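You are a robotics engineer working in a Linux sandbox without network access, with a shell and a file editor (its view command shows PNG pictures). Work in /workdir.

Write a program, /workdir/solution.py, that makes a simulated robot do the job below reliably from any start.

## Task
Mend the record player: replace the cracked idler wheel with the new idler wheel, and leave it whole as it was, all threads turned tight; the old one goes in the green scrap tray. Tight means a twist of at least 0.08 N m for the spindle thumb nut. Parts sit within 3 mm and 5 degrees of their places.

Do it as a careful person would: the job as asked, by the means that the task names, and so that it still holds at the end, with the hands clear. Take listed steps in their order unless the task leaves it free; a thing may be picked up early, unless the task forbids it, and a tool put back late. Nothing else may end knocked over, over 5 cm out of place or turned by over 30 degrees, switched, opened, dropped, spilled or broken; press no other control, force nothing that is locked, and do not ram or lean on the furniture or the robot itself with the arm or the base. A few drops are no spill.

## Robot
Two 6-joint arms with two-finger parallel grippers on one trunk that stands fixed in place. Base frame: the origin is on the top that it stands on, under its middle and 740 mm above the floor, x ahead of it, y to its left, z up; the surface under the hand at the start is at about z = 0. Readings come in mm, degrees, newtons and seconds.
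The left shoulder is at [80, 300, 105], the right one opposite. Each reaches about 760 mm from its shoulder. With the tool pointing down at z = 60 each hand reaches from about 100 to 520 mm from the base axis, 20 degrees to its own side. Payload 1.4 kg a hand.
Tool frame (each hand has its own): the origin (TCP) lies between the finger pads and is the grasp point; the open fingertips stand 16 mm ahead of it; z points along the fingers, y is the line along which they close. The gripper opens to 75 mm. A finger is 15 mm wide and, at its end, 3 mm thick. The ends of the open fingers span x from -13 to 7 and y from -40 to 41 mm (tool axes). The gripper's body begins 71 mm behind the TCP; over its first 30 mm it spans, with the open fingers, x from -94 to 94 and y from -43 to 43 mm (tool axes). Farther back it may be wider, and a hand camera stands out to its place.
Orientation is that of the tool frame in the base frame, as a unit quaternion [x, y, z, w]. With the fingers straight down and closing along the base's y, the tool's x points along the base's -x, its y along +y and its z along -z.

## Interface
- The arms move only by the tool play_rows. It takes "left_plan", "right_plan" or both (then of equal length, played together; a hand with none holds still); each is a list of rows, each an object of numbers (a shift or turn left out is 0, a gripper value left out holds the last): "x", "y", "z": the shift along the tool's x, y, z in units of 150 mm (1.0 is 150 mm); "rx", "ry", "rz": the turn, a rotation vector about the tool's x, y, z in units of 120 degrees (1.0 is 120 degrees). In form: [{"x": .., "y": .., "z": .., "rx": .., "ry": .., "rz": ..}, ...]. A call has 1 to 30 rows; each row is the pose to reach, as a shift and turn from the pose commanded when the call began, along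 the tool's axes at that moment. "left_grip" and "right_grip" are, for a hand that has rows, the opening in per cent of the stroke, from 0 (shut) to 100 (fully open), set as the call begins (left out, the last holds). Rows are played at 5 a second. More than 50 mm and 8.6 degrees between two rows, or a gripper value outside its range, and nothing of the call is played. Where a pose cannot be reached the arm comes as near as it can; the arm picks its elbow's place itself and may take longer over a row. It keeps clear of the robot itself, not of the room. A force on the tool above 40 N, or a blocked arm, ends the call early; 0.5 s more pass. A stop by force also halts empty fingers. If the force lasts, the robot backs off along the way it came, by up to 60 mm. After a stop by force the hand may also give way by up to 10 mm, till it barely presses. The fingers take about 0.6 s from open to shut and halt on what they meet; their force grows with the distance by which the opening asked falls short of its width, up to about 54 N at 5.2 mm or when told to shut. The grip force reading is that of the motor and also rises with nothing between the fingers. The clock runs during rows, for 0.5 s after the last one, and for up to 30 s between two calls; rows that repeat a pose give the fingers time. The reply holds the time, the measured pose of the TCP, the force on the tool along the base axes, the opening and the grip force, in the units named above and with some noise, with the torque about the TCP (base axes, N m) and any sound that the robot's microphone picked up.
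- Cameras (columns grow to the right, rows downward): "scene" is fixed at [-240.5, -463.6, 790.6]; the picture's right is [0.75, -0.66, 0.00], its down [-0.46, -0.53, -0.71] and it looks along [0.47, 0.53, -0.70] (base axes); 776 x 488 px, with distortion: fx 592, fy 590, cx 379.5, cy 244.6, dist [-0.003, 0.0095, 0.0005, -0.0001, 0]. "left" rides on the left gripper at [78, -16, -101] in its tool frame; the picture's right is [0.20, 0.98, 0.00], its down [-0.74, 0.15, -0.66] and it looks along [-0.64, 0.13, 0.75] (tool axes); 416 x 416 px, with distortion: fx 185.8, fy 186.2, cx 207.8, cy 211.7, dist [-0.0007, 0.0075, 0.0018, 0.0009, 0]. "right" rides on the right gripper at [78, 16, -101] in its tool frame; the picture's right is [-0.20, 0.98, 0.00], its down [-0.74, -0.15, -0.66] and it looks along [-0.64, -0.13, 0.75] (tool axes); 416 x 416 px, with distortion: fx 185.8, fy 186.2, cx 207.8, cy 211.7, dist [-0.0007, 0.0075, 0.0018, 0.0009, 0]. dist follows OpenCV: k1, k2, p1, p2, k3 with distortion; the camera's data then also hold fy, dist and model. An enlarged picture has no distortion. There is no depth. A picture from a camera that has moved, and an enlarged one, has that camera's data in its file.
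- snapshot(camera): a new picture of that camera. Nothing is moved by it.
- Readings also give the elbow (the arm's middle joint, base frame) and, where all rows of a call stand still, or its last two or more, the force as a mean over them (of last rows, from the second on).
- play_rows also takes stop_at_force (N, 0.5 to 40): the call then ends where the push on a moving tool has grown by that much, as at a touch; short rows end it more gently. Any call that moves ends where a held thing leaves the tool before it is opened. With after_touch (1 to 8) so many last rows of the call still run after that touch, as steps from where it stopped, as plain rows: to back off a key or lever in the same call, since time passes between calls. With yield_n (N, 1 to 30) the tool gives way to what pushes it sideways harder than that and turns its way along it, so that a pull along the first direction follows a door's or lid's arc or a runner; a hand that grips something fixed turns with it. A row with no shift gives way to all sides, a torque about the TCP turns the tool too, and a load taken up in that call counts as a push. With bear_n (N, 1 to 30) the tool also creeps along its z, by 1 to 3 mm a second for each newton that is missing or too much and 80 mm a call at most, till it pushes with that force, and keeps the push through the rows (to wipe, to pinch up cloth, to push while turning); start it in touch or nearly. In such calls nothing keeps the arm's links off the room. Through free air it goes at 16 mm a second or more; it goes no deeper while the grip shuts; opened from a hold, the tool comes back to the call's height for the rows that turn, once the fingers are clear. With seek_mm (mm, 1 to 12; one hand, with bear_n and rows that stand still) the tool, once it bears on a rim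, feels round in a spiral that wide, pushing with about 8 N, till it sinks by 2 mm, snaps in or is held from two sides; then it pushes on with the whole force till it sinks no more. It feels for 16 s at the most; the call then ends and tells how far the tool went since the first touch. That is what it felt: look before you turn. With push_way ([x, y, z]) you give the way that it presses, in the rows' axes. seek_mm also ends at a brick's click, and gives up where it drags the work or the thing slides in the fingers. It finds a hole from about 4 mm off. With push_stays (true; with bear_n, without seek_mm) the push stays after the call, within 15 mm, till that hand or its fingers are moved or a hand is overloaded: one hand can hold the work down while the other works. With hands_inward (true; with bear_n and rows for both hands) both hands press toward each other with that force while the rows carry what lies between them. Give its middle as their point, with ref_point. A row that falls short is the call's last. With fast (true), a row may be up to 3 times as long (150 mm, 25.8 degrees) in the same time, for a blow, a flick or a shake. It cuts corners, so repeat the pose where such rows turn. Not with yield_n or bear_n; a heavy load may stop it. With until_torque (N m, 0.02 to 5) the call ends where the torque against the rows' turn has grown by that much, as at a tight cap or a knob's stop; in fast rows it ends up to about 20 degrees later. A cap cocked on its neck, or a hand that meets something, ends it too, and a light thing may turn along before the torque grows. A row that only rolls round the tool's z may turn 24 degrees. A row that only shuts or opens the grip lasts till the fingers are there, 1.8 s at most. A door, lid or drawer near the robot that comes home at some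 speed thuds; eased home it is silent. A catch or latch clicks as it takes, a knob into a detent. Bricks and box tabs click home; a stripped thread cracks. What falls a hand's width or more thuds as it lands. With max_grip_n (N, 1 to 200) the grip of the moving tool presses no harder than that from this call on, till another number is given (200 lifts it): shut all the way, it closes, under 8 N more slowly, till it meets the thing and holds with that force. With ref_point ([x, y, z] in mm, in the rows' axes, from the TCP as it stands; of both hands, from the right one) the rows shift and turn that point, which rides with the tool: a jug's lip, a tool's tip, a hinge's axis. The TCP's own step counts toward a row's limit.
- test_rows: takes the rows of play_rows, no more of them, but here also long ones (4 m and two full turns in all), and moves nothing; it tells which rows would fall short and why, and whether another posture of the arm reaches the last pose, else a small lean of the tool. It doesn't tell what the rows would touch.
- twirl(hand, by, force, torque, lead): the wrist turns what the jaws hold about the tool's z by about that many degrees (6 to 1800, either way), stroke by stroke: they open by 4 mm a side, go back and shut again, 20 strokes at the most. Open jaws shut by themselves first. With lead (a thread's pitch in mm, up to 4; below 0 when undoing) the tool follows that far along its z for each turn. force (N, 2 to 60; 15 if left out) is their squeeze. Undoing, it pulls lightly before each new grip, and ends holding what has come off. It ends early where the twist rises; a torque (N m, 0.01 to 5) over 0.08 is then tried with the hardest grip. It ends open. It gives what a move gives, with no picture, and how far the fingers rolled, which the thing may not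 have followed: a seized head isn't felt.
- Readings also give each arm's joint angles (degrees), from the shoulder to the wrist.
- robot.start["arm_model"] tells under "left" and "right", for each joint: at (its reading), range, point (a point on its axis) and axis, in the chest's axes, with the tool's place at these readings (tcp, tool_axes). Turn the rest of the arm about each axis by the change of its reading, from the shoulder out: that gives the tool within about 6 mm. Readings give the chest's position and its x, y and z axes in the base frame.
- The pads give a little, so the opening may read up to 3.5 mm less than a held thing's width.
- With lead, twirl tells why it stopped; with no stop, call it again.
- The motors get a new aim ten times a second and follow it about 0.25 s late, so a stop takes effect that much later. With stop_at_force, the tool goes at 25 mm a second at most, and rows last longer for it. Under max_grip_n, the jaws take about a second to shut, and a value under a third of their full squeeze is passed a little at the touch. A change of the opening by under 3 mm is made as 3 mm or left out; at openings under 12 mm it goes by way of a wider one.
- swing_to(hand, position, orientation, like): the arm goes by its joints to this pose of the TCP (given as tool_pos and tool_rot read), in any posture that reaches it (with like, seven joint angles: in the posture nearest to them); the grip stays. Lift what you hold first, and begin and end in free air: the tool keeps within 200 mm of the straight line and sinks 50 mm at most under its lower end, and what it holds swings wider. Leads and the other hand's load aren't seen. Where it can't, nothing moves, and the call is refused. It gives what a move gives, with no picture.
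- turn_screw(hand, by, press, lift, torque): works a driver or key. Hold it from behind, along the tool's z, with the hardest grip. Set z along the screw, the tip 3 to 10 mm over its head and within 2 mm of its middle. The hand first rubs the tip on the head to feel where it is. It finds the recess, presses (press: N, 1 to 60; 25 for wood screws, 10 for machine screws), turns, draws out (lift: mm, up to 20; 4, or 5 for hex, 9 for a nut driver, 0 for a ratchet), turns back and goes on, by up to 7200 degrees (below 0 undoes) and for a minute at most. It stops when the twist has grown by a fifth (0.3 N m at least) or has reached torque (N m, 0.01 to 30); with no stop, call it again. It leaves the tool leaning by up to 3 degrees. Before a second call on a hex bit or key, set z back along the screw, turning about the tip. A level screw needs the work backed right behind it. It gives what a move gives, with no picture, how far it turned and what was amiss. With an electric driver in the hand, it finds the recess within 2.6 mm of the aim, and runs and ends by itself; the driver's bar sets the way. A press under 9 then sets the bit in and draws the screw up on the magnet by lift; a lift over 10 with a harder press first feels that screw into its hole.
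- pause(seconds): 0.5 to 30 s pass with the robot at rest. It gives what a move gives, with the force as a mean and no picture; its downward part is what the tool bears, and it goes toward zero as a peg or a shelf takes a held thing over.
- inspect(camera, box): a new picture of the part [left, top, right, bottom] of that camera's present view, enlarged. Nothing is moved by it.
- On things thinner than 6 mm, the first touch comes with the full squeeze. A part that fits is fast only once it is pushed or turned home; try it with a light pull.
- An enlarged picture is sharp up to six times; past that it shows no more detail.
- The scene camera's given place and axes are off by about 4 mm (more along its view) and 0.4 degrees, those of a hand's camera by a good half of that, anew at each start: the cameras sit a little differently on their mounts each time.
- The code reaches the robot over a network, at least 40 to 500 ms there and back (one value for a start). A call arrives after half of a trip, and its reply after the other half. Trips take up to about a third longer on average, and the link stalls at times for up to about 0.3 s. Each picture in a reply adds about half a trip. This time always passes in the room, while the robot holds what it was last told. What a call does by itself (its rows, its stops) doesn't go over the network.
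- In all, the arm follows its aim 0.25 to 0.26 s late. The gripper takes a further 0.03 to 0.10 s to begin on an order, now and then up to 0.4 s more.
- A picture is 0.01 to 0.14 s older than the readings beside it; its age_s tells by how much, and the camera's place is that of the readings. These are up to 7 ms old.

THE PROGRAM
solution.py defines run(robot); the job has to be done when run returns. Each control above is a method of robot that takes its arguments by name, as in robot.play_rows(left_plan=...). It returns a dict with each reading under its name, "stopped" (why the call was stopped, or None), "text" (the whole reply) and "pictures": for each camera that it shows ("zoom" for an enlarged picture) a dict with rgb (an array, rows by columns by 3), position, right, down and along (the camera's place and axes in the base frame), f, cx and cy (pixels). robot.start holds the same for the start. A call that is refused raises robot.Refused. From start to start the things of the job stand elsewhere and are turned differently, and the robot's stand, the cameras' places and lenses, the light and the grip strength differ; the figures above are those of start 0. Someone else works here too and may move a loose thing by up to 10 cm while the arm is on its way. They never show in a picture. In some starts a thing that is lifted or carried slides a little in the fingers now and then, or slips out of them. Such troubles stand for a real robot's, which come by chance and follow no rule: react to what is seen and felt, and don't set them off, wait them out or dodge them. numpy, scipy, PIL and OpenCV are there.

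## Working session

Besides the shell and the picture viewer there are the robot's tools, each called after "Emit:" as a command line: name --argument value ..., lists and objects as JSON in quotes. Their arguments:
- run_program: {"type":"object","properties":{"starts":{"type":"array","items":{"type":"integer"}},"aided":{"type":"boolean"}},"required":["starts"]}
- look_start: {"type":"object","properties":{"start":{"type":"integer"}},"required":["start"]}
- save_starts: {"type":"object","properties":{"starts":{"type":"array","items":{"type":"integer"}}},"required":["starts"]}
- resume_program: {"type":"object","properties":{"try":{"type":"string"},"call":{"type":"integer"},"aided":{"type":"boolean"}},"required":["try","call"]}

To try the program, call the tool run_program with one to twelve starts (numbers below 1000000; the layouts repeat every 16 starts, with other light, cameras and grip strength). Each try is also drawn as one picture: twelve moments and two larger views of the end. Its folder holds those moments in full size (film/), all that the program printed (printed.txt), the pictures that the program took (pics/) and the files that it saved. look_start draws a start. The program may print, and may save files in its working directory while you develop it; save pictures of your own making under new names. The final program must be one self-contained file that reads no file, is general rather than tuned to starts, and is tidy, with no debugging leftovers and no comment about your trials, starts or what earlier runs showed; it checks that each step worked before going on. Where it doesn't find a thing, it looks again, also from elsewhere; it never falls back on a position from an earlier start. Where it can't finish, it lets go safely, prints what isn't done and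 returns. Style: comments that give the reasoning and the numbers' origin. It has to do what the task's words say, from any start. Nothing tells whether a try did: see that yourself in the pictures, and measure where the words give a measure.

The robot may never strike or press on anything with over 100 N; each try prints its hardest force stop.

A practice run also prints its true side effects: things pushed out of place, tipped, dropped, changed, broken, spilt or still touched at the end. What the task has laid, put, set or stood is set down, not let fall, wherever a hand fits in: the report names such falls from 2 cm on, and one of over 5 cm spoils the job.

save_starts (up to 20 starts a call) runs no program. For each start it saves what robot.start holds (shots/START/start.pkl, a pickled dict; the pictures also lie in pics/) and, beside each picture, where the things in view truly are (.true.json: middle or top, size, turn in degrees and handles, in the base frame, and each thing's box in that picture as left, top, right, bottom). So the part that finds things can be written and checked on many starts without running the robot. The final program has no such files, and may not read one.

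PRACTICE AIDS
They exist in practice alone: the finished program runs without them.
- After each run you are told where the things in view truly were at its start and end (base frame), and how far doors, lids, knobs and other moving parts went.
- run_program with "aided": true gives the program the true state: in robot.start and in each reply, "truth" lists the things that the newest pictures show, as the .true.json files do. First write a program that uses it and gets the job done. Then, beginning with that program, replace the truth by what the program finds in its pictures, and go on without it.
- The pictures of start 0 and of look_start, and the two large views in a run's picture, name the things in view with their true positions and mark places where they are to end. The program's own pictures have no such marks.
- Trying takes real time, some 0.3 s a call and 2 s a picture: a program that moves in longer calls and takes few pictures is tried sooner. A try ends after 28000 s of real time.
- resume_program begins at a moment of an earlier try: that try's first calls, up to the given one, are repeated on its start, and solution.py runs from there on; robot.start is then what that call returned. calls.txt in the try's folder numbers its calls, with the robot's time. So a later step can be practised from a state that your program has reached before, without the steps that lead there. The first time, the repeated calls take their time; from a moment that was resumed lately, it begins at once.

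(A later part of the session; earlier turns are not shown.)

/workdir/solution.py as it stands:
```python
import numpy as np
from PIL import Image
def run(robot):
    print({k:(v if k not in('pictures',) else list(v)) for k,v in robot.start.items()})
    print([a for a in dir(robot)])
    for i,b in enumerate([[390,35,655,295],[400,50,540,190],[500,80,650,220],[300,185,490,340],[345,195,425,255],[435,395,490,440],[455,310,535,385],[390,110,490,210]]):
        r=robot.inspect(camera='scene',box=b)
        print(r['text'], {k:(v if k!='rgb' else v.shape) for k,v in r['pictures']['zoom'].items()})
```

View /workdir/runs/002_start0/pics/001_zoom.png

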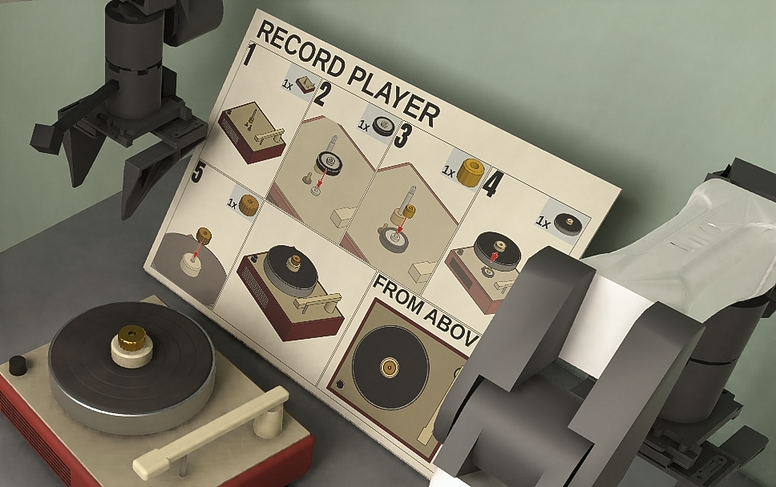

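View /workdir/runs/002_start0/pics/002_zoom.png

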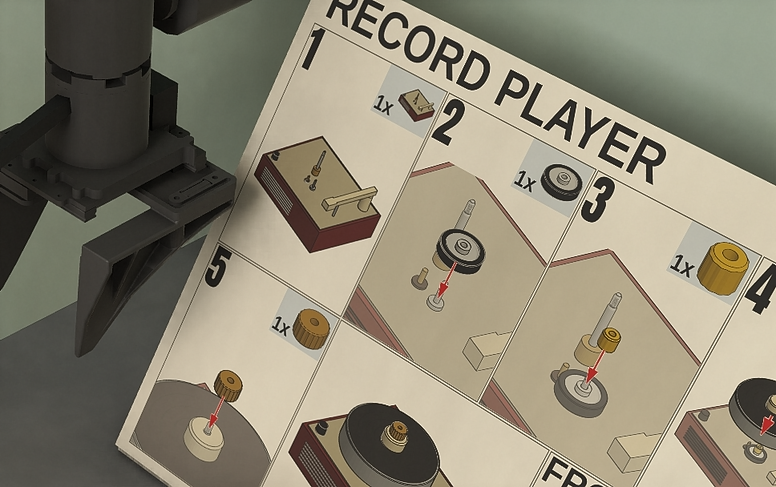

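View /workdir/runs/002_start0/pics/004_zoom.png

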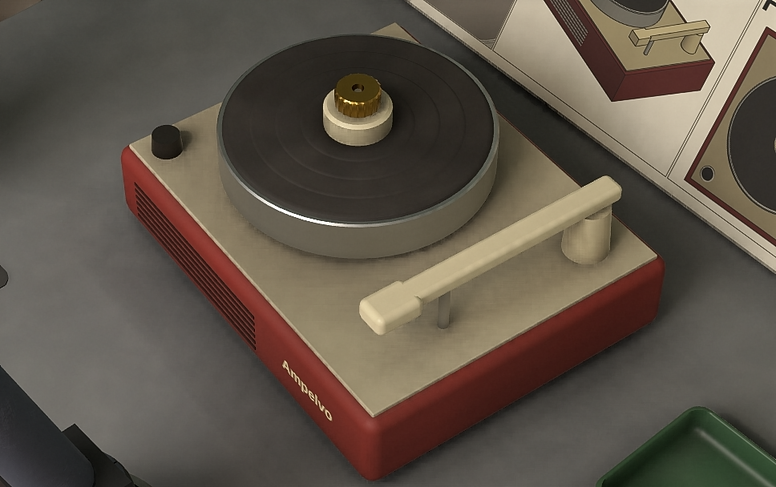

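View /workdir/runs/002_start0/pics/005_zoom.png

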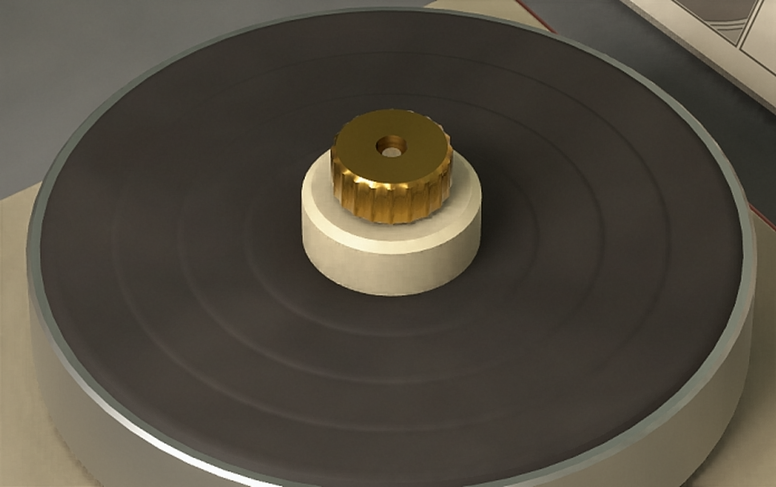

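View /workdir/runs/002_start0/pics/006_zoom.png

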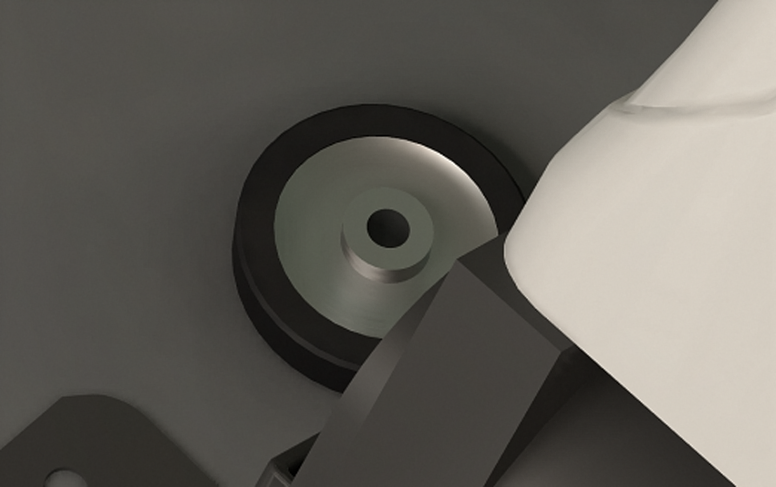

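```bash
cd /workdir; cat > /tmp/m.py <<'E'
import json,glob,os
from PIL import Image
ims=[]
for s in range(16):
    p=f'shots/{s}/pics/000_scene.png'
    if not os.path.exists(p): continue
    ims.append(Image.open(p))
    d=json.load(open(f'shots/{s}/pics/000_scene.true.json'))
    c=json.load(open(f'shots/{s}/pics/000_scene.json'))
    print(s, 'cam',c['position'],c['along'],c['f'], ims[-1].size)
    for t in d['things']:
        print('    ',t['name'],t.get('centre',t.get('top')),t['size'],t['yaw'],t.get('foot_top_z'))
for k in range(0,len(ims),4):
    M=Image.new('RGB',(776*2,488*2))
    for i,im in enumerate(ims[k:k+4]): M.paste(im,((i%2)*776,(i//2)*488))
    M.save(f'/tmp/all{k//4}.png')
E
python3 /tmp/m.py
```

```text
0 cam [-240.5, -463.6, 790.6] [0.4693, 0.5334, -0.7037] 592.0 (776, 488)
     portable record player [259.0, 67.0, 56.0] [250.0, 200.0, 112.0] -96.0 [0.0, 112.0]
     new idler wheel [135.0, -215.0, 5.0] [40.0, 40.0, 10.0] -92.0 [0.0, 10.0]
     turntable platter [266.0, 98.0, 82.0] [157.0, 157.0, 40.0] -96.0 [62.0, 102.0]
     spindle thumb nut [266.0, 98.0, 108.0] [25.0, 25.0, 11.0] -96.0 [103.0, 114.0]
     scrap [263.0, -175.0, 4.0] [94.0, 79.0] -90.0 None
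     tent card [428.0, -400.0, 25.0] [110.0, 44.0, 50.0] -90.0 [0.0, 50.0]
     green scrap tray [263.0, -175.0, 11.0] [100.0, 85.0, 22.0] -90.0 [0.0, 22.0]
     finished oil lamp [448.0, -520.0, 111.0] [100.0, 100.0, 222.0] -120.0 [0.0, 222.0]
     shade ring [208.0, -390.0, 5.0] [101.0, 101.0, 9.0] -70.0 [0.0, 9.0]
     leaflet [521.0, 51.0, 133.0] [420.0, 193.0, 265.0] -92.0 [0.0, 265.0]
1 cam [-209.8, 422.3, 904.3] [0.3372, -0.5564, -0.7594] 664.3 (776, 488)
     portable record player [224.0, 50.0, 56.0] [250.0, 200.0, 112.0] -60.0 [0.0, 112.0]
     new idler wheel [36.0, -159.0, 5.0] [40.0, 40.0, 10.0] -87.0 [0.0, 10.0]
     turntable platter [211.0, 80.0, 82.0] [157.0, 157.0, 40.0] -60.0 [62.0, 102.0]
     spindle thumb nut [211.0, 80.0, 108.0] [25.0, 25.0, 11.0] -60.0 [103.0, 114.0]
     scrap [263.0, -175.0, 4.0] [94.0, 79.0] -90.0 None
     tent card [428.0, -400.0, 25.0] [110.0, 44.0, 50.0] -90.0 [0.0, 50.0]
     green scrap tray [263.0, -175.0, 11.0] [100.0, 85.0, 22.0] -90.0 [0.0, 22.0]
     finished oil lamp [448.0, -520.0, 111.0] [100.0, 100.0, 222.0] -120.0 [0.0, 222.0]
     shade ring [208.0, -390.0, 5.0] [101.0, 101.0, 9.0] -70.0 [0.0, 9.0]
     leaflet [514.0, -49.0, 133.0] [420.0, 193.0, 265.0] -84.0 [0.0, 265.0]
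     china lamp font [178.0, -580.0, 48.0] [82.0, 82.0, 96.0] -90.0 [0.0, 96.0]
     lamp burner [81.0, -446.0, 20.0] [58.0, 48.0, 40.0] 50.0 [0.0, 40.0]
2 cam [-49.7, 99.9, 1049.6] [0.2734, -0.1056, -0.9561] 664.3 (776, 488)
     portable record player [250.0, 95.0, 56.0] [250.0, 200.0, 112.0] -82.0 [0.0, 112.0]
     new idler wheel [61.0, -89.0, 5.0] [40.0, 40.0, 10.0] -78.0 [0.0, 10.0]
     turntable platter [249.0, 128.0, 82.0] [157.0, 157.0, 40.0] -82.0 [62.0, 102.0]
     spindle thumb nut [249.0, 128.0, 108.0] [25.0, 25.0, 11.0] -82.0 [103.0, 114.0]
     scrap [263.0, -175.0, 4.0] [94.0, 79.0] -90.0 None
     tent card [428.0, -400.0, 25.0] [110.0, 44.0, 50.0] -90.0 [0.0, 50.0]
     green scrap tray [263.0, -175.0, 11.0] [100.0, 85.0, 22.0] -90.0 [0.0, 22.0]
     finished oil lamp [448.0, -520.0, 111.0] [100.0, 100.0, 222.0] -120.0 [0.0, 222.0]
     shade ring [208.0, -390.0, 5.0] [101.0, 101.0, 9.0] -70.0 [0.0, 9.0]
     leaflet [506.0, 64.0, 133.0] [420.0, 193.0, 265.0] -85.0 [0.0, 265.0]
     china lamp font [178.0, -580.0, 48.0] [82.0, 82.0, 96.0] -90.0 [0.0, 96.0]
     lamp burner [81.0, -446.0, 20.0] [58.0, 48.0, 40.0] 50.0 [0.0, 40.0]
3 cam [-550.7, -786.5, 785.9] [0.5994, 0.6433, -0.4762] 664.3 (776, 488)
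     portable record player [197.0, 85.0, 56.0] [250.0, 200.0, 112.0] -102.0 [0.0, 112.0]
     new idler wheel [139.0, -185.0, 5.0] [40.0, 40.0, 10.0] -51.0 [0.0, 10.0]
     turntable platter [208.0, 116.0, 82.0] [157.0, 157.0, 40.0] -102.0 [62.0, 102.0]
     spindle thumb nut [208.0, 116.0, 108.0] [25.0, 25.0, 11.0] -102.0 [103.0, 114.0]
     scrap [263.0, -175.0, 4.0] [94.0, 79.0] -90.0 None
     green scrap tray [263.0, -175.0, 11.0] [100.0, 85.0, 22.0] -90.0 [0.0, 22.0]
     shade ring [208.0, -390.0, 5.0] [101.0, 101.0, 9.0] -70.0 [0.0, 9.0]
     tent card [428.0, -400.0, 25.0] [110.0, 44.0, 50.0] -90.0 [0.0, 50.0]
     finished oil lamp [448.0, -520.0, 111.0] [100.0, 100.0, 222.0] -120.0 [0.0, 222.0]
     lamp burner [81.0, -446.0, 20.0] [58.0, 48.0, 40.0] 50.0 [0.0, 40.0]
     leaflet [455.0, -35.0, 133.0] [420.0, 193.0, 265.0] -96.0 [0.0, 265.0]
     china lamp font [178.0, -580.0, 48.0] [82.0, 82.0, 96.0] -90.0 [0.0, 96.0]
4 cam [-637.1, 1078.5, 1073.8] [0.507, -0.6728, -0.5387] 664.3 (776, 488)
     portable record player [249.0, 72.0, 56.0] [250.0, 200.0, 112.0] -103.0 [0.0, 112.0]
     new idler wheel [152.0, -244.0, 5.0] [40.0, 40.0, 10.0] -78.0 [0.0, 10.0]
     turntable platter [260.0, 103.0, 82.0] [157.0, 157.0, 40.0] -103.0 [62.0, 102.0]
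     spindle thumb nut [260.0, 103.0, 108.0] [25.0, 25.0, 11.0] -103.0 [103.0, 114.0]
     scrap [263.0, -175.0, 4.0] [94.0, 79.0] -90.0 None
     tent card [428.0, -400.0, 25.0] [110.0, 44.0, 50.0] -90.0 [0.0, 50.0]
     green scrap tray [263.0, -175.0, 11.0] [100.0, 85.0, 22.0] -90.0 [0.0, 22.0]
     finished oil lamp [448.0, -520.0, 111.0] [100.0, 100.0, 222.0] -120.0 [0.0, 222.0]
     shade ring [208.0, -390.0, 5.0] [101.0, 101.0, 9.0] -70.0 [0.0, 9.0]
     leaflet [501.0, -5.0, 133.0] [420.0, 193.0, 265.0] -91.0 [0.0, 265.0]
     china lamp font [178.0, -580.0, 48.0] [82.0, 82.0, 96.0] -90.0 [0.0, 96.0]
     lamp burner [81.0, -446.0, 20.0] [58.0, 48.0, 40.0] 50.0 [0.0, 40.0]
5 cam [-306.3, 648.5, 1095.5] [0.4098, -0.5588, -0.721] 664.3 (776, 488)
     portable record player [269.0, 64.0, 56.0] [250.0, 200.0, 112.0] -94.0 [0.0, 112.0]
     new idler wheel [143.0, -203.0, 5.0] [40.0, 40.0, 10.0] -115.0 [0.0, 10.0]
     turntable platter [275.0, 95.0, 82.0] [157.0, 157.0, 40.0] -94.0 [62.0, 102.0]
     spindle thumb nut [275.0, 95.0, 108.0] [25.0, 25.0, 11.0] -94.0 [103.0, 114.0]
     scrap [263.0, -175.0, 4.0] [94.0, 79.0] -90.0 None
     tent card [428.0, -400.0, 25.0] [110.0, 44.0, 50.0] -90.0 [0.0, 50.0]
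     green scrap tray [263.0, -175.0, 11.0] [100.0, 85.0, 22.0] -90.0 [0.0, 22.0]
     finished oil lamp [448.0, -520.0, 111.0] [100.0, 100.0, 222.0] -120.0 [0.0, 222.0]
     shade ring [208.0, -390.0, 5.0] [101.0, 101.0, 9.0] -70.0 [0.0, 9.0]
     leaflet [506.0, -46.0, 133.0] [420.0, 193.0, 265.0] -86.0 [0.0, 265.0]
     china lamp font [178.0, -580.0, 48.0] [82.0, 82.0, 96.0] -90.0 [0.0, 96.0]
     lamp burner [81.0, -446.0, 20.0] [58.0, 48.0, 40.0] 50.0 [0.0, 40.0]
6 cam [-478.0, 743.8, 877.0] [0.5537, -0.6278, -0.5471] 664.3 (776, 488)
     portable record player [270.0, 41.0, 56.0] [250.0, 200.0, 112.0] -77.0 [0.0, 112.0]
     new idler wheel [157.0, -227.0, 5.0] [40.0, 40.0, 10.0] -75.0 [0.0, 10.0]
     turntable platter [267.0, 73.0, 82.0] [157.0, 157.0, 40.0] -77.0 [62.0, 102.0]
     spindle thumb nut [267.0, 73.0, 108.0] [25.0, 25.0, 11.0] -77.0 [103.0, 114.0]
     scrap [263.0, -175.0, 4.0] [94.0, 79.0] -90.0 None
     tent card [428.0, -400.0, 25.0] [110.0, 44.0, 50.0] -90.0 [0.0, 50.0]
     green scrap tray [263.0, -175.0, 11.0] [100.0, 85.0, 22.0] -90.0 [0.0, 22.0]
     finished oil lamp [448.0, -520.0, 111.0] [100.0, 100.0, 222.0] -120.0 [0.0, 222.0]
     shade ring [208.0, -390.0, 5.0] [101.0, 101.0, 9.0] -70.0 [0.0, 9.0]
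     leaflet [517.0, 42.0, 133.0] [420.0, 193.0, 265.0] -90.0 [0.0, 265.0]
     china lamp font [178.0, -580.0, 48.0] [82.0, 82.0, 96.0] -90.0 [0.0, 96.0]
     lamp burner [81.0, -446.0, 20.0] [58.0, 48.0, 40.0] 50.0 [0.0, 40.0]
7 cam [-254.8, 420.9, 852.6] [0.4349, -0.5463, -0.7158] 664.3 (776, 488)
     portable record player [248.0, 51.0, 56.0] [250.0, 200.0, 112.0] -76.0 [0.0, 112.0]
     new idler wheel [70.0, -85.0, 5.0] [40.0, 40.0, 10.0] -66.0 [0.0, 10.0]
     turntable platter [245.0, 83.0, 82.0] [157.0, 157.0, 40.0] -76.0 [62.0, 102.0]
     spindle thumb nut [245.0, 83.0, 108.0] [25.0, 25.0, 11.0] -76.0 [103.0, 114.0]
     scrap [263.0, -175.0, 4.0] [94.0, 79.0] -90.0 None
     tent card [428.0, -400.0, 25.0] [110.0, 44.0, 50.0] -90.0 [0.0, 50.0]
     green scrap tray [263.0, -175.0, 11.0] [100.0, 85.0, 22.0] -90.0 [0.0, 22.0]
     finished oil lamp [448.0, -520.0, 111.0] [100.0, 100.0, 222.0] -120.0 [0.0, 222.0]
     leaflet [522.0, -99.0, 133.0] [420.0, 193.0, 265.0] -94.0 [0.0, 265.0]
     shade ring [208.0, -390.0, 5.0] [101.0, 101.0, 9.0] -70.0 [0.0, 9.0]
     china lamp font [178.0, -580.0, 48.0] [82.0, 82.0, 96.0] -90.0 [0.0, 96.0]
     lamp burner [81.0, -446.0, 20.0] [58.0, 48.0, 40.0] 50.0 [0.0, 40.0]
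8 cam [-443.6, -1282.5, 1052.8] [0.3736, 0.7661, -0.523] 664.3 (776, 488)
     portable record player [220.0, 53.0, 56.0] [250.0, 200.0, 112.0] -82.0 [0.0, 112.0]
     new idler wheel [48.0, -115.0, 5.0] [40.0, 40.0, 10.0] -99.0 [0.0, 10.0]
     turntable platter [220.0, 85.0, 82.0] [157.0, 157.0, 40.0] -82.0 [62.0, 102.0]
     spindle thumb nut [220.0, 85.0, 108.0] [25.0, 25.0, 11.0] -82.0 [103.0, 114.0]
     scrap [263.0, -175.0, 4.0] [94.0, 79.0] -90.0 None
     tent card [428.0, -400.0, 25.0] [110.0, 44.0, 50.0] -90.0 [0.0, 50.0]
     green scrap tray [263.0, -175.0, 11.0] [100.0, 85.0, 22.0] -90.0 [0.0, 22.0]
     finished oil lamp [448.0, -520.0, 111.0] [100.0, 100.0, 222.0] -120.0 [0.0, 222.0]
     shade ring [208.0, -390.0, 5.0] [101.0, 101.0, 9.0] -70.0 [0.0, 9.0]
     leaflet [461.0, 79.0, 133.0] [420.0, 193.0, 265.0] -88.0 [0.0, 265.0]
     china lamp font [178.0, -580.0, 48.0] [82.0, 82.0, 96.0] -90.0 [0.0, 96.0]
     lamp burner [81.0, -446.0, 20.0] [58.0, 48.0, 40.0] 50.0 [0.0, 40.0]
9 cam [-318.8, -473.8, 712.6] [0.6065, 0.5155, -0.6054] 664.3 (776, 488)
     portable record player [230.0, 65.0, 56.0] [250.0, 200.0, 112.0] -59.0 [0.0, 112.0]
     new idler wheel [142.0, -203.0, 5.0] [40.0, 40.0, 10.0] -107.0 [0.0, 10.0]
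     turntable platter [217.0, 95.0, 82.0] [157.0, 157.0, 40.0] -59.0 [62.0, 102.0]
     spindle thumb nut [217.0, 95.0, 108.0] [25.0, 25.0, 11.0] -59.0 [103.0, 114.0]
     scrap [263.0, -175.0, 4.0] [94.0, 79.0] -90.0 None
     tent card [428.0, -400.0, 25.0] [110.0, 44.0, 50.0] -90.0 [0.0, 50.0]
     green scrap tray [263.0, -175.0, 11.0] [100.0, 85.0, 22.0] -90.0 [0.0, 22.0]
     finished oil lamp [448.0, -520.0, 111.0] [100.0, 100.0, 222.0] -120.0 [0.0, 222.0]
     leaflet [522.0, 83.0, 133.0] [420.0, 193.0, 265.0] -91.0 [0.0, 265.0]
     shade ring [208.0, -390.0, 5.0] [101.0, 101.0, 9.0] -70.0 [0.0, 9.0]
11 cam [-520.0, 916.7, 1408.7] [0.4105, -0.5565, -0.7224] 664.3 (776, 488)
     portable record player [198.0, 69.0, 56.0] [250.0, 200.0, 112.0] -74.0 [0.0, 112.0]
     new idler wheel [53.0, -152.0, 5.0] [40.0, 40.0, 10.0] -57.0 [0.0, 10.0]
     turntable platter [192.0, 101.0, 82.0] [157.0, 157.0, 40.0] -74.0 [62.0, 102.0]
     spindle thumb nut [192.0, 101.0, 108.0] [25.0, 25.0, 11.0] -74.0 [103.0, 114.0]
     scrap [263.0, -175.0, 4.0] [94.0, 79.0] -90.0 None
     tent card [428.0, -400.0, 25.0] [110.0, 44.0, 50.0] -90.0 [0.0, 50.0]
     leaflet [503.0, 107.0, 133.0] [420.0, 193.0, 265.0] -97.0 [0.0, 265.0]
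     green scrap tray [263.0, -175.0, 11.0] [100.0, 85.0, 22.0] -90.0 [0.0, 22.0]
     finished oil lamp [448.0, -520.0, 111.0] [100.0, 100.0, 222.0] -120.0 [0.0, 222.0]
     shade ring [208.0, -390.0, 5.0] [101.0, 101.0, 9.0] -70.0 [0.0, 9.0]
     china lamp font [178.0, -580.0, 48.0] [82.0, 82.0, 96.0] -90.0 [0.0, 96.0]
     lamp burner [81.0, -446.0, 20.0] [58.0, 48.0, 40.0] 50.0 [0.0, 40.0]
12 cam [-273.2, -387.8, 830.2] [0.5328, 0.439, -0.7235] 635.5 (776, 488)
     portable record player [293.0, 57.0, 56.0] [250.0, 200.0, 112.0] -90.0 [0.0, 112.0]
     new idler wheel [129.0, -124.0, 5.0] [40.0, 40.0, 10.0] -94.0 [0.0, 10.0]
     turntable platter [297.0, 89.0, 82.0] [157.0, 157.0, 40.0] -90.0 [62.0, 102.0]
     spindle thumb nut [297.0, 89.0, 108.0] [25.0, 25.0, 11.0] -90.0 [103.0, 114.0]
     scrap [263.0, -175.0, 4.0] [94.0, 79.0] -90.0 None
     tent card [428.0, -400.0, 25.0] [110.0, 44.0, 50.0] -90.0 [0.0, 50.0]
     green scrap tray [263.0, -175.0, 11.0] [100.0, 85.0, 22.0] -90.0 [0.0, 22.0]
     finished oil lamp [448.0, -520.0, 111.0] [100.0, 100.0, 222.0] -120.0 [0.0, 222.0]
     shade ring [208.0, -390.0, 5.0] [101.0, 101.0, 9.0] -70.0 [0.0, 9.0]
     leaflet [537.0, 85.0, 133.0] [420.0, 193.0, 265.0] -91.0 [0.0, 265.0]
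13 cam [-173.5, 444.5, 846.6] [0.4127, -0.5531, -0.7237] 664.3 (776, 488)
     portable record player [214.0, 34.0, 56.0] [250.0, 200.0, 112.0] -87.0 [0.0, 112.0]
     new idler wheel [135.0, -194.0, 5.0] [40.0, 40.0, 10.0] -125.0 [0.0, 10.0]
     turntable platter [216.0, 66.0, 82.0] [157.0, 157.0, 40.0] -87.0 [62.0, 102.0]
     spindle thumb nut [216.0, 66.0, 108.0] [25.0, 25.0, 11.0] -87.0 [103.0, 114.0]
     scrap [263.0, -175.0, 4.0] [94.0, 79.0] -90.0 None
     tent card [428.0, -400.0, 25.0] [110.0, 44.0, 50.0] -90.0 [0.0, 50.0]
     green scrap tray [263.0, -175.0, 11.0] [100.0, 85.0, 22.0] -90.0 [0.0, 22.0]
     finished oil lamp [448.0, -520.0, 111.0] [100.0, 100.0, 222.0] -120.0 [0.0, 222.0]
     shade ring [208.0, -390.0, 5.0] [101.0, 101.0, 9.0] -70.0 [0.0, 9.0]
     leaflet [495.0, -19.0, 133.0] [420.0, 193.0, 265.0] -82.0 [0.0, 265.0]
     china lamp font [178.0, -580.0, 48.0] [82.0, 82.0, 96.0] -90.0 [0.0, 96.0]
     lamp burner [81.0, -446.0, 20.0] [58.0, 48.0, 40.0] 50.0 [0.0, 40.0]
14 cam [-158.3, -450.4, 870.8] [0.3651, 0.5028, -0.7835] 622.6 (776, 488)
     portable record player [235.0, 74.0, 56.0] [250.0, 200.0, 112.0] -59.0 [0.0, 112.0]
     new idler wheel [109.0, -171.0, 5.0] [40.0, 40.0, 10.0] -93.0 [0.0, 10.0]
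     turntable platter [222.0, 103.0, 82.0] [157.0, 157.0, 40.0] -59.0 [62.0, 102.0]
     spindle thumb nut [222.0, 103.0, 108.0] [25.0, 25.0, 11.0] -59.0 [103.0, 114.0]
     scrap [263.0, -175.0, 4.0] [94.0, 79.0] -90.0 None
     tent card [428.0, -400.0, 25.0] [110.0, 44.0, 50.0] -90.0 [0.0, 50.0]
     green scrap tray [263.0, -175.0, 11.0] [100.0, 85.0, 22.0] -90.0 [0.0, 22.0]
     finished oil lamp [448.0, -520.0, 111.0] [100.0, 100.0, 222.0] -120.0 [0.0, 222.0]
     shade ring [208.0, -390.0, 5.0] [101.0, 101.0, 9.0] -70.0 [0.0, 9.0]
     leaflet [507.0, 21.0, 133.0] [420.0, 193.0, 265.0] -90.0 [0.0, 265.0]
15 cam [-354.6, -467.7, 659.3] [0.6687, 0.5102, -0.5408] 664.3 (776, 488)
     portable record player [219.0, 57.0, 56.0] [250.0, 200.0, 112.0] -112.0 [0.0, 112.0]
     new idler wheel [166.0, -204.0, 5.0] [40.0, 40.0, 10.0] -120.0 [0.0, 10.0]
     turntable platter [235.0, 85.0, 82.0] [157.0, 157.0, 40.0] -112.0 [62.0, 102.0]
     spindle thumb nut [235.0, 85.0, 108.0] [25.0, 25.0, 11.0] -112.0 [103.0, 114.0]
     scrap [263.0, -175.0, 4.0] [94.0, 79.0] -90.0 None
     tent card [428.0, -400.0, 25.0] [110.0, 44.0, 50.0] -90.0 [0.0, 50.0]
     green scrap tray [263.0, -175.0, 11.0] [100.0, 85.0, 22.0] -90.0 [0.0, 22.0]
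     finished oil lamp [448.0, -520.0, 111.0] [100.0, 100.0, 222.0] -120.0 [0.0, 222.0]
     shade ring [208.0, -390.0, 5.0] [101.0, 101.0, 9.0] -70.0 [0.0, 9.0]
     leaflet [512.0, 39.0, 133.0] [420.0, 193.0, 265.0] -93.0 [0.0, 265.0]
```

View /tmp/all0.png

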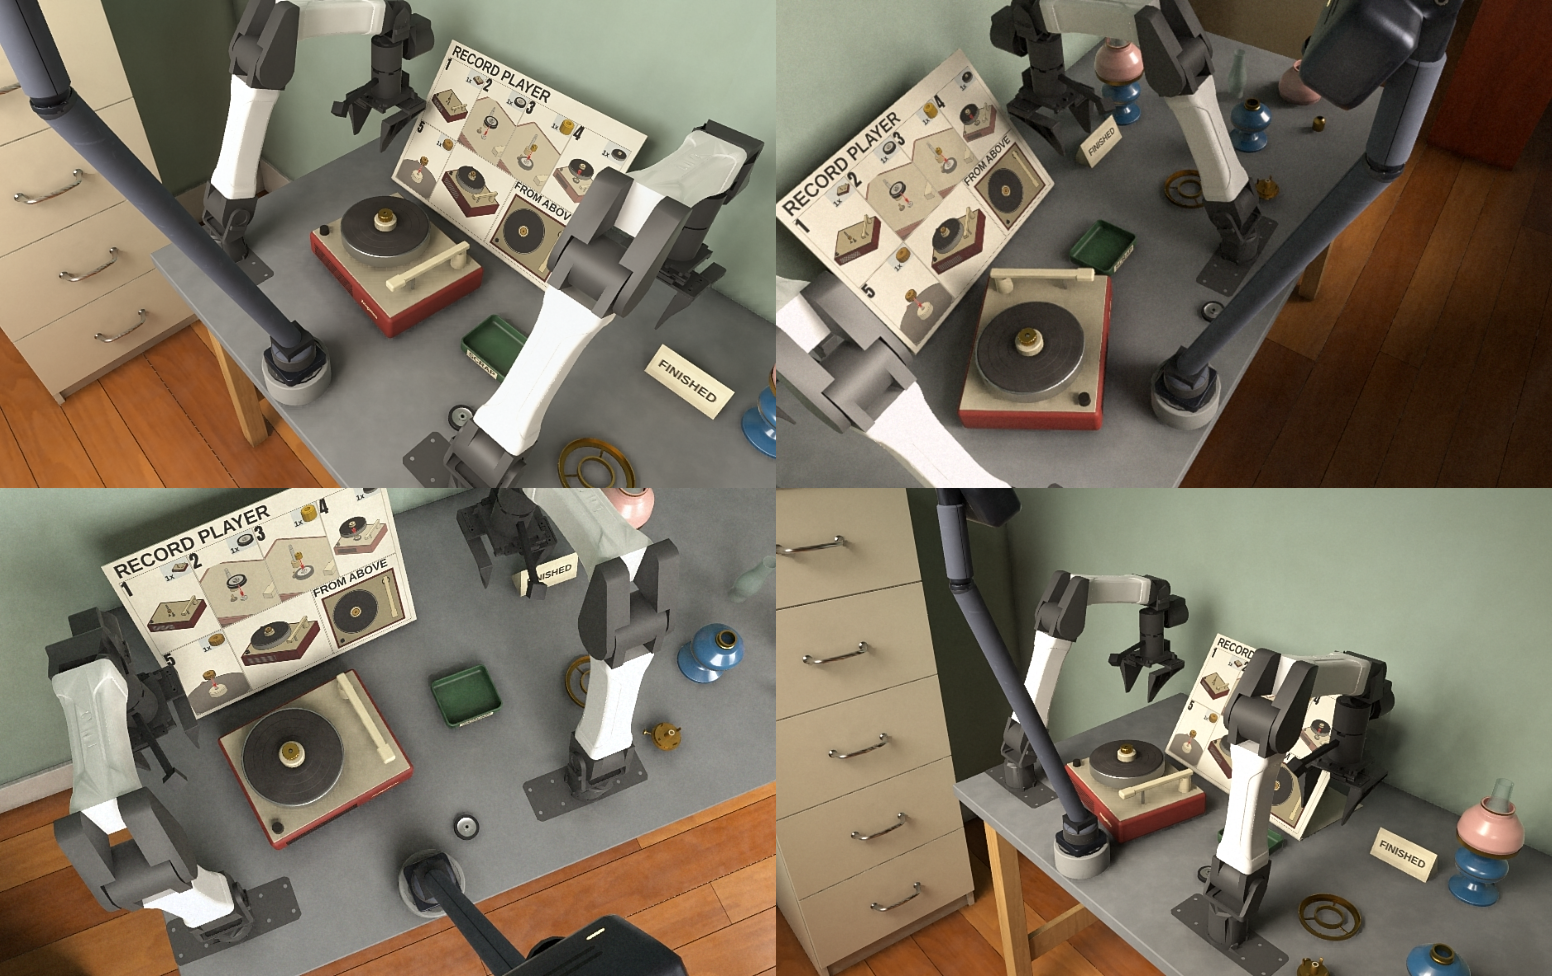

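View /tmp/all1.png

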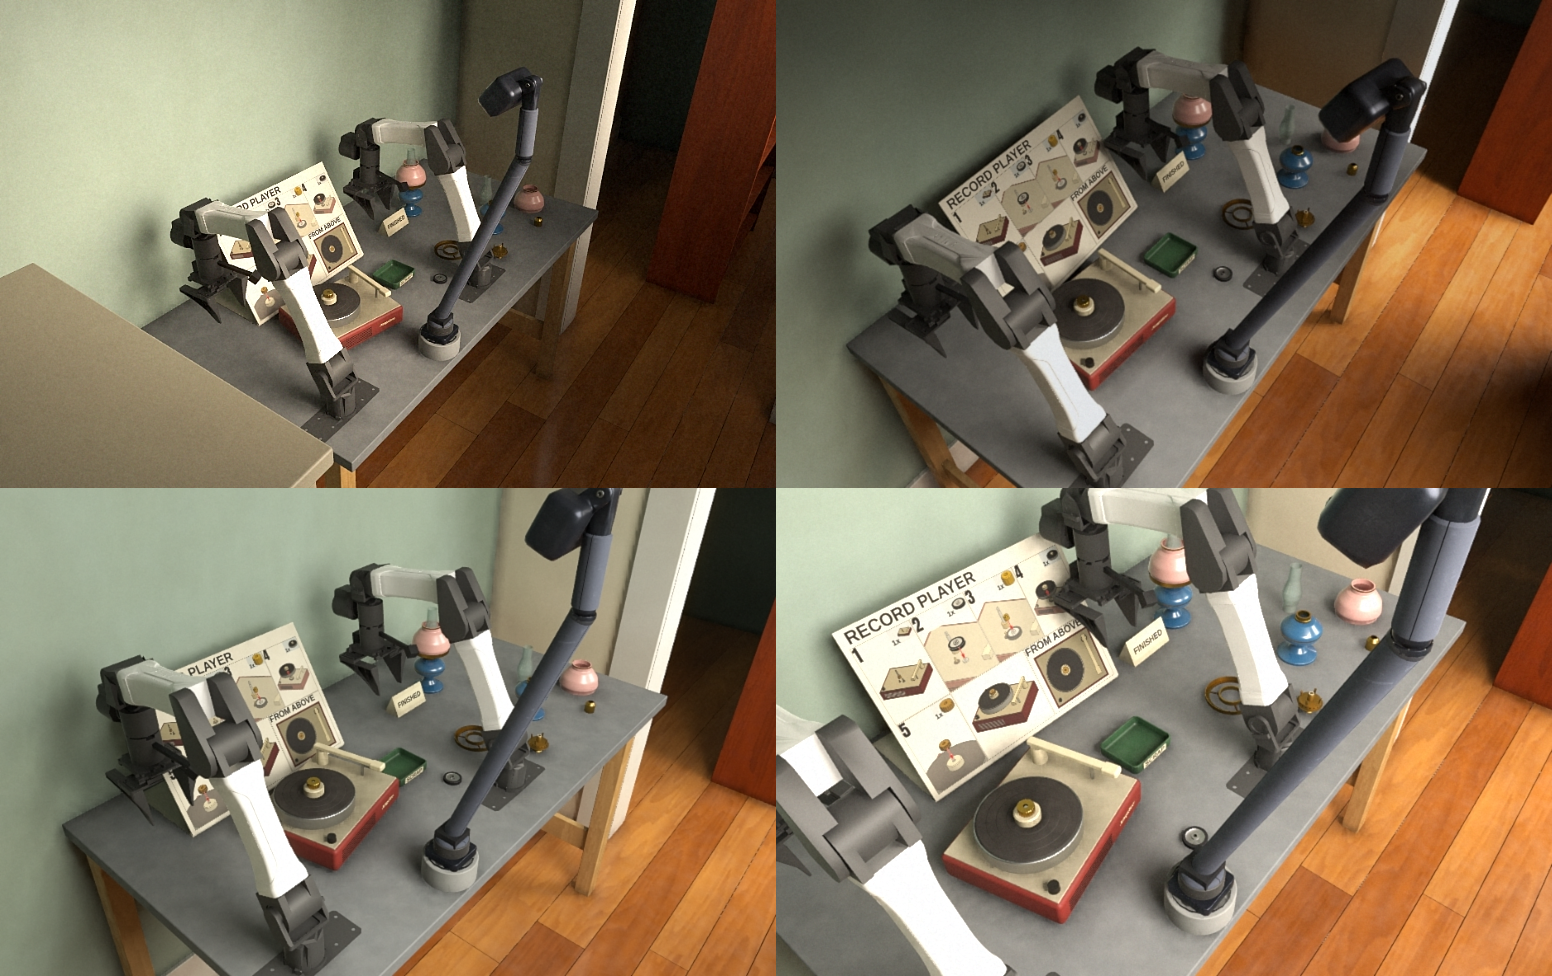

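View /tmp/all2.png

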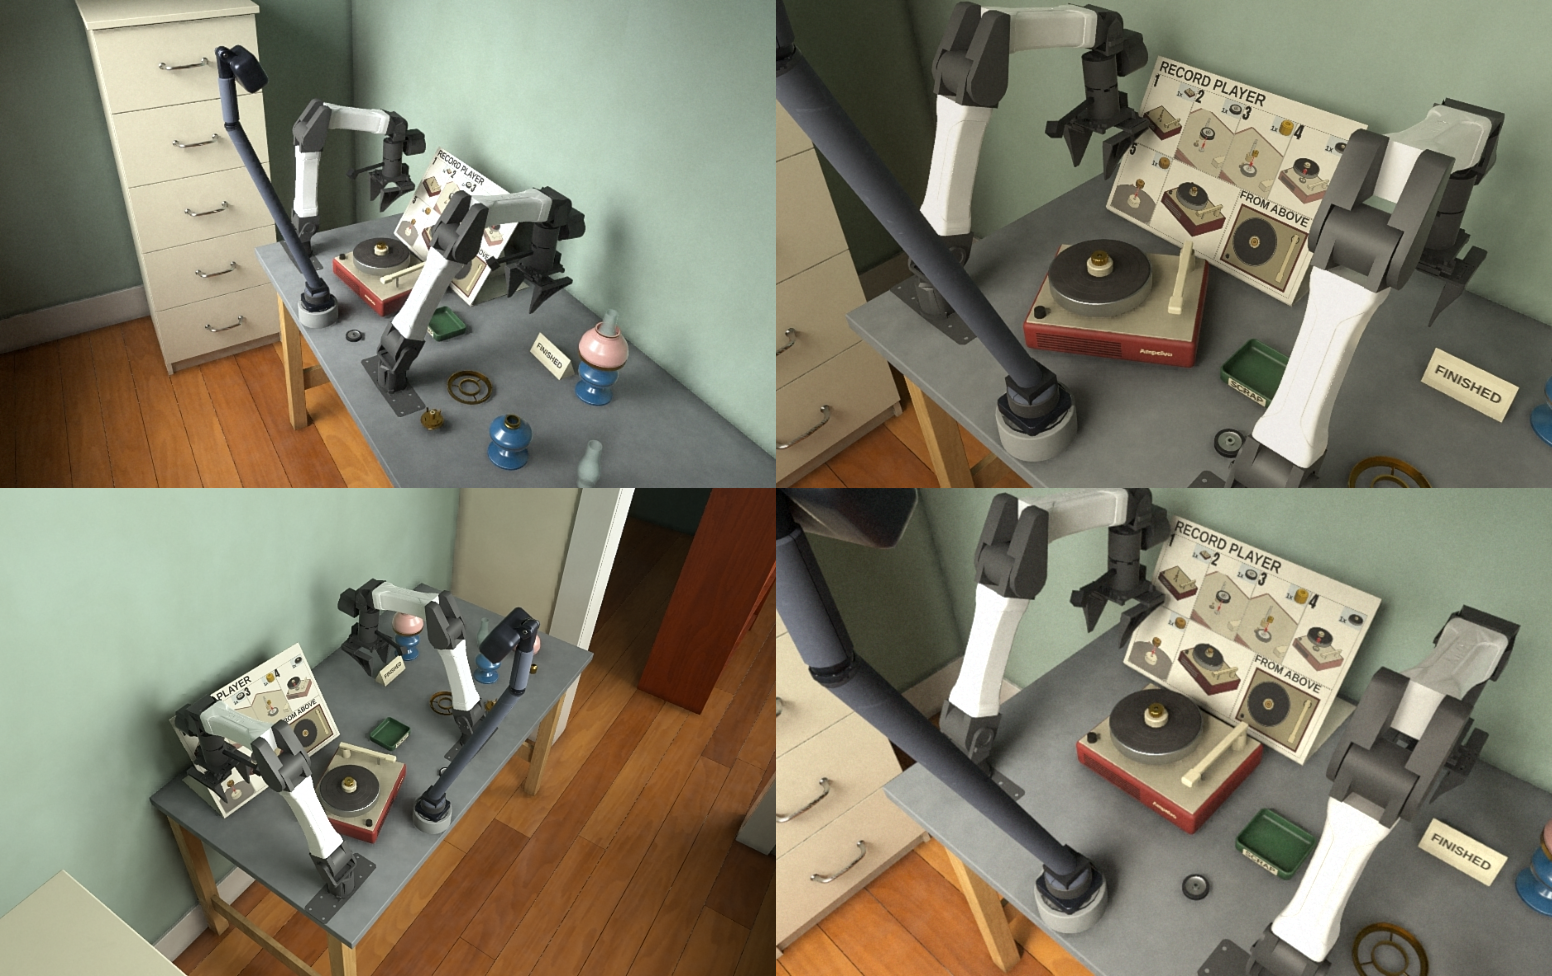

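View /tmp/all3.png

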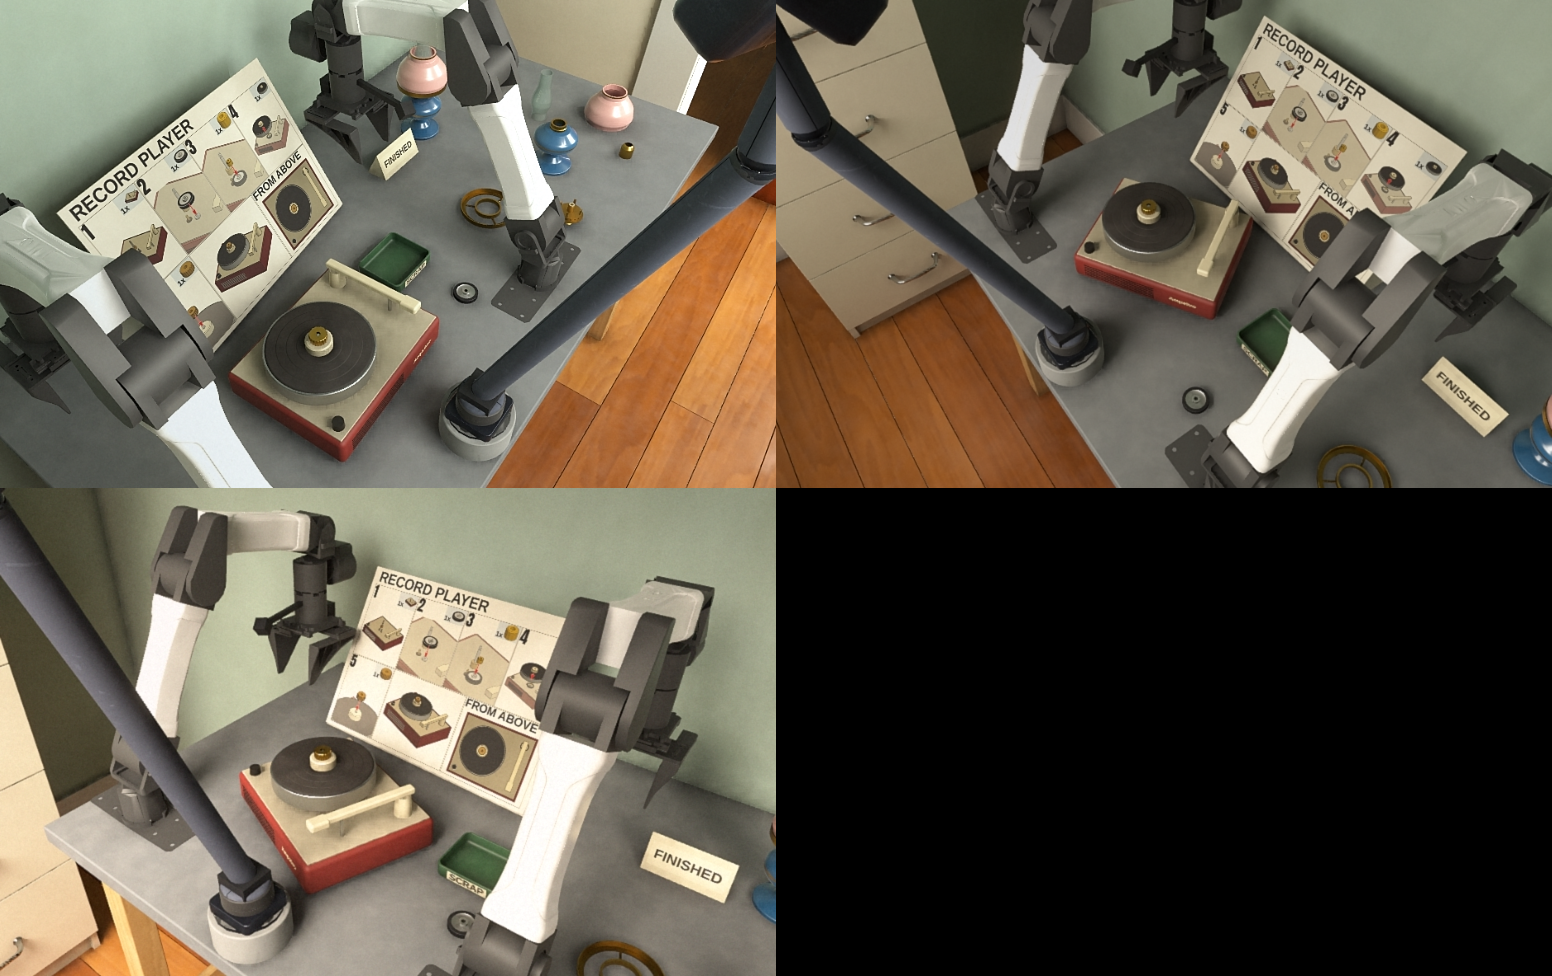

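```bash
mkdir -p /workdir/dev; cd /workdir; cat > dev/lib0.py <<'E'
import numpy as np, pickle, time
from scipy.spatial.transform import Rotation as Rot
np.set_printoptions(precision=2,suppress=True,linewidth=200)
def down(yaw):
    c,s=np.cos(np.radians(yaw)),np.sin(np.radians(yaw))
    return np.array([[-c,-s,0],[-s,c,0],[0,0,-1.]]).T.T if False else np.array([[-c,-s,0],[-s,c,0],[0,0,-1.]]).T
class Dev:
    def __init__(s,robot):
        s.r=robot; s.last=robot.start; s.log=[('start',{},robot.start)]
    def call(s,name,**k):
        o=getattr(s.r,name)(**k); s.log.append((name,k,o))
        if 'left_tool_pos' in o: s.last=o
        return o
    def pose(s,h):
        return np.array(s.last[h+'_tool_pos']),Rot.from_quat(s.last[h+'_tool_rot']).as_matrix()
    def show(s,h,tag=''):
        p,R=s.pose(h); l=s.last
        print(tag,'t',l['time_s'],p,'z',R[:,2]*57.3,'yaw %.1f'%np.degrees(np.arctan2(-R[1,0],-R[0,0])),'F',l[h+'_wrist_force'],'T',l[h+'_wrist_torque'],'w',l[h+'_gripper_width'],l[h+'_grip_force'],'q',l[h+'_joint angles'],l['stopped'])
    def rel(s,h,dp,dr=(0,0,0),n=None,hold=0,grip=None,step=25,**k):
        p,R=s.pose(h); dp=R.T@np.array(dp,float); dr=R.T@np.array(dr,float)
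        n=n or int(max(1,np.ceil(np.linalg.norm(dp)/step),np.ceil(np.linalg.norm(dr)/6)))
        rows=[dict(zip(('x','y','z','rx','ry','rz'),map(float,np.r_[dp/150,dr/120]*min(1,(i+1)/n)))) for i in range(n+hold)]
        k[h+'_plan']=rows
        if grip is not None: k[h+'_grip']=grip
        return s.call('play_rows',**k)
    def go(s,h,pt,Rt,it=1,**k):
        for i in range(it):
            p,R=s.pose(h)
            o=s.rel(h,np.array(pt)-p,np.degrees(Rot.from_matrix(Rt@R.T).as_rotvec()),**k)
            s.show(h,'go %s'%np.array(pt))
        return o
    def save(s):
        pickle.dump(s.log,open('log.pkl','wb'))
    def truth(s,name,o=None):
        for _,_,o in s.log[::-1]:
            for t in o.get('truth',[]) or []:
                if t['name']==name: return t
E
cat > dev/e1.py <<'E'
def run(robot):
    d=Dev(robot); h='left'
    c=np.array(d.truth('spindle thumb nut')['centre'])
    o=d.rel(h,(-40,0,100)); print(o['text'], list(o['pictures']), list(o))
    for yaw,z in ((-45,220),(-45,170),(0,170),(-90,170),(-45,145)):
        d.go(h,(c[0],c[1],z),down(yaw),it=3)
        o=d.call('snapshot',camera=h)
    print(o['text'],list(o))
    o=d.call('inspect',camera=h,box=[158,110,258,210]); print(o['text'],list(o))
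    d.call('snapshot',camera='scene')
    for ax in range(3):
        for sg in (1,-1):
            for i in range(6):
                v=np.zeros(3); v[ax]=sg*1.0
                d.rel(h,v); d.show(h,str(v))
    d.save()
E
cat dev/lib0.py dev/e1.py > solution.py
```

```text
(no output)
```

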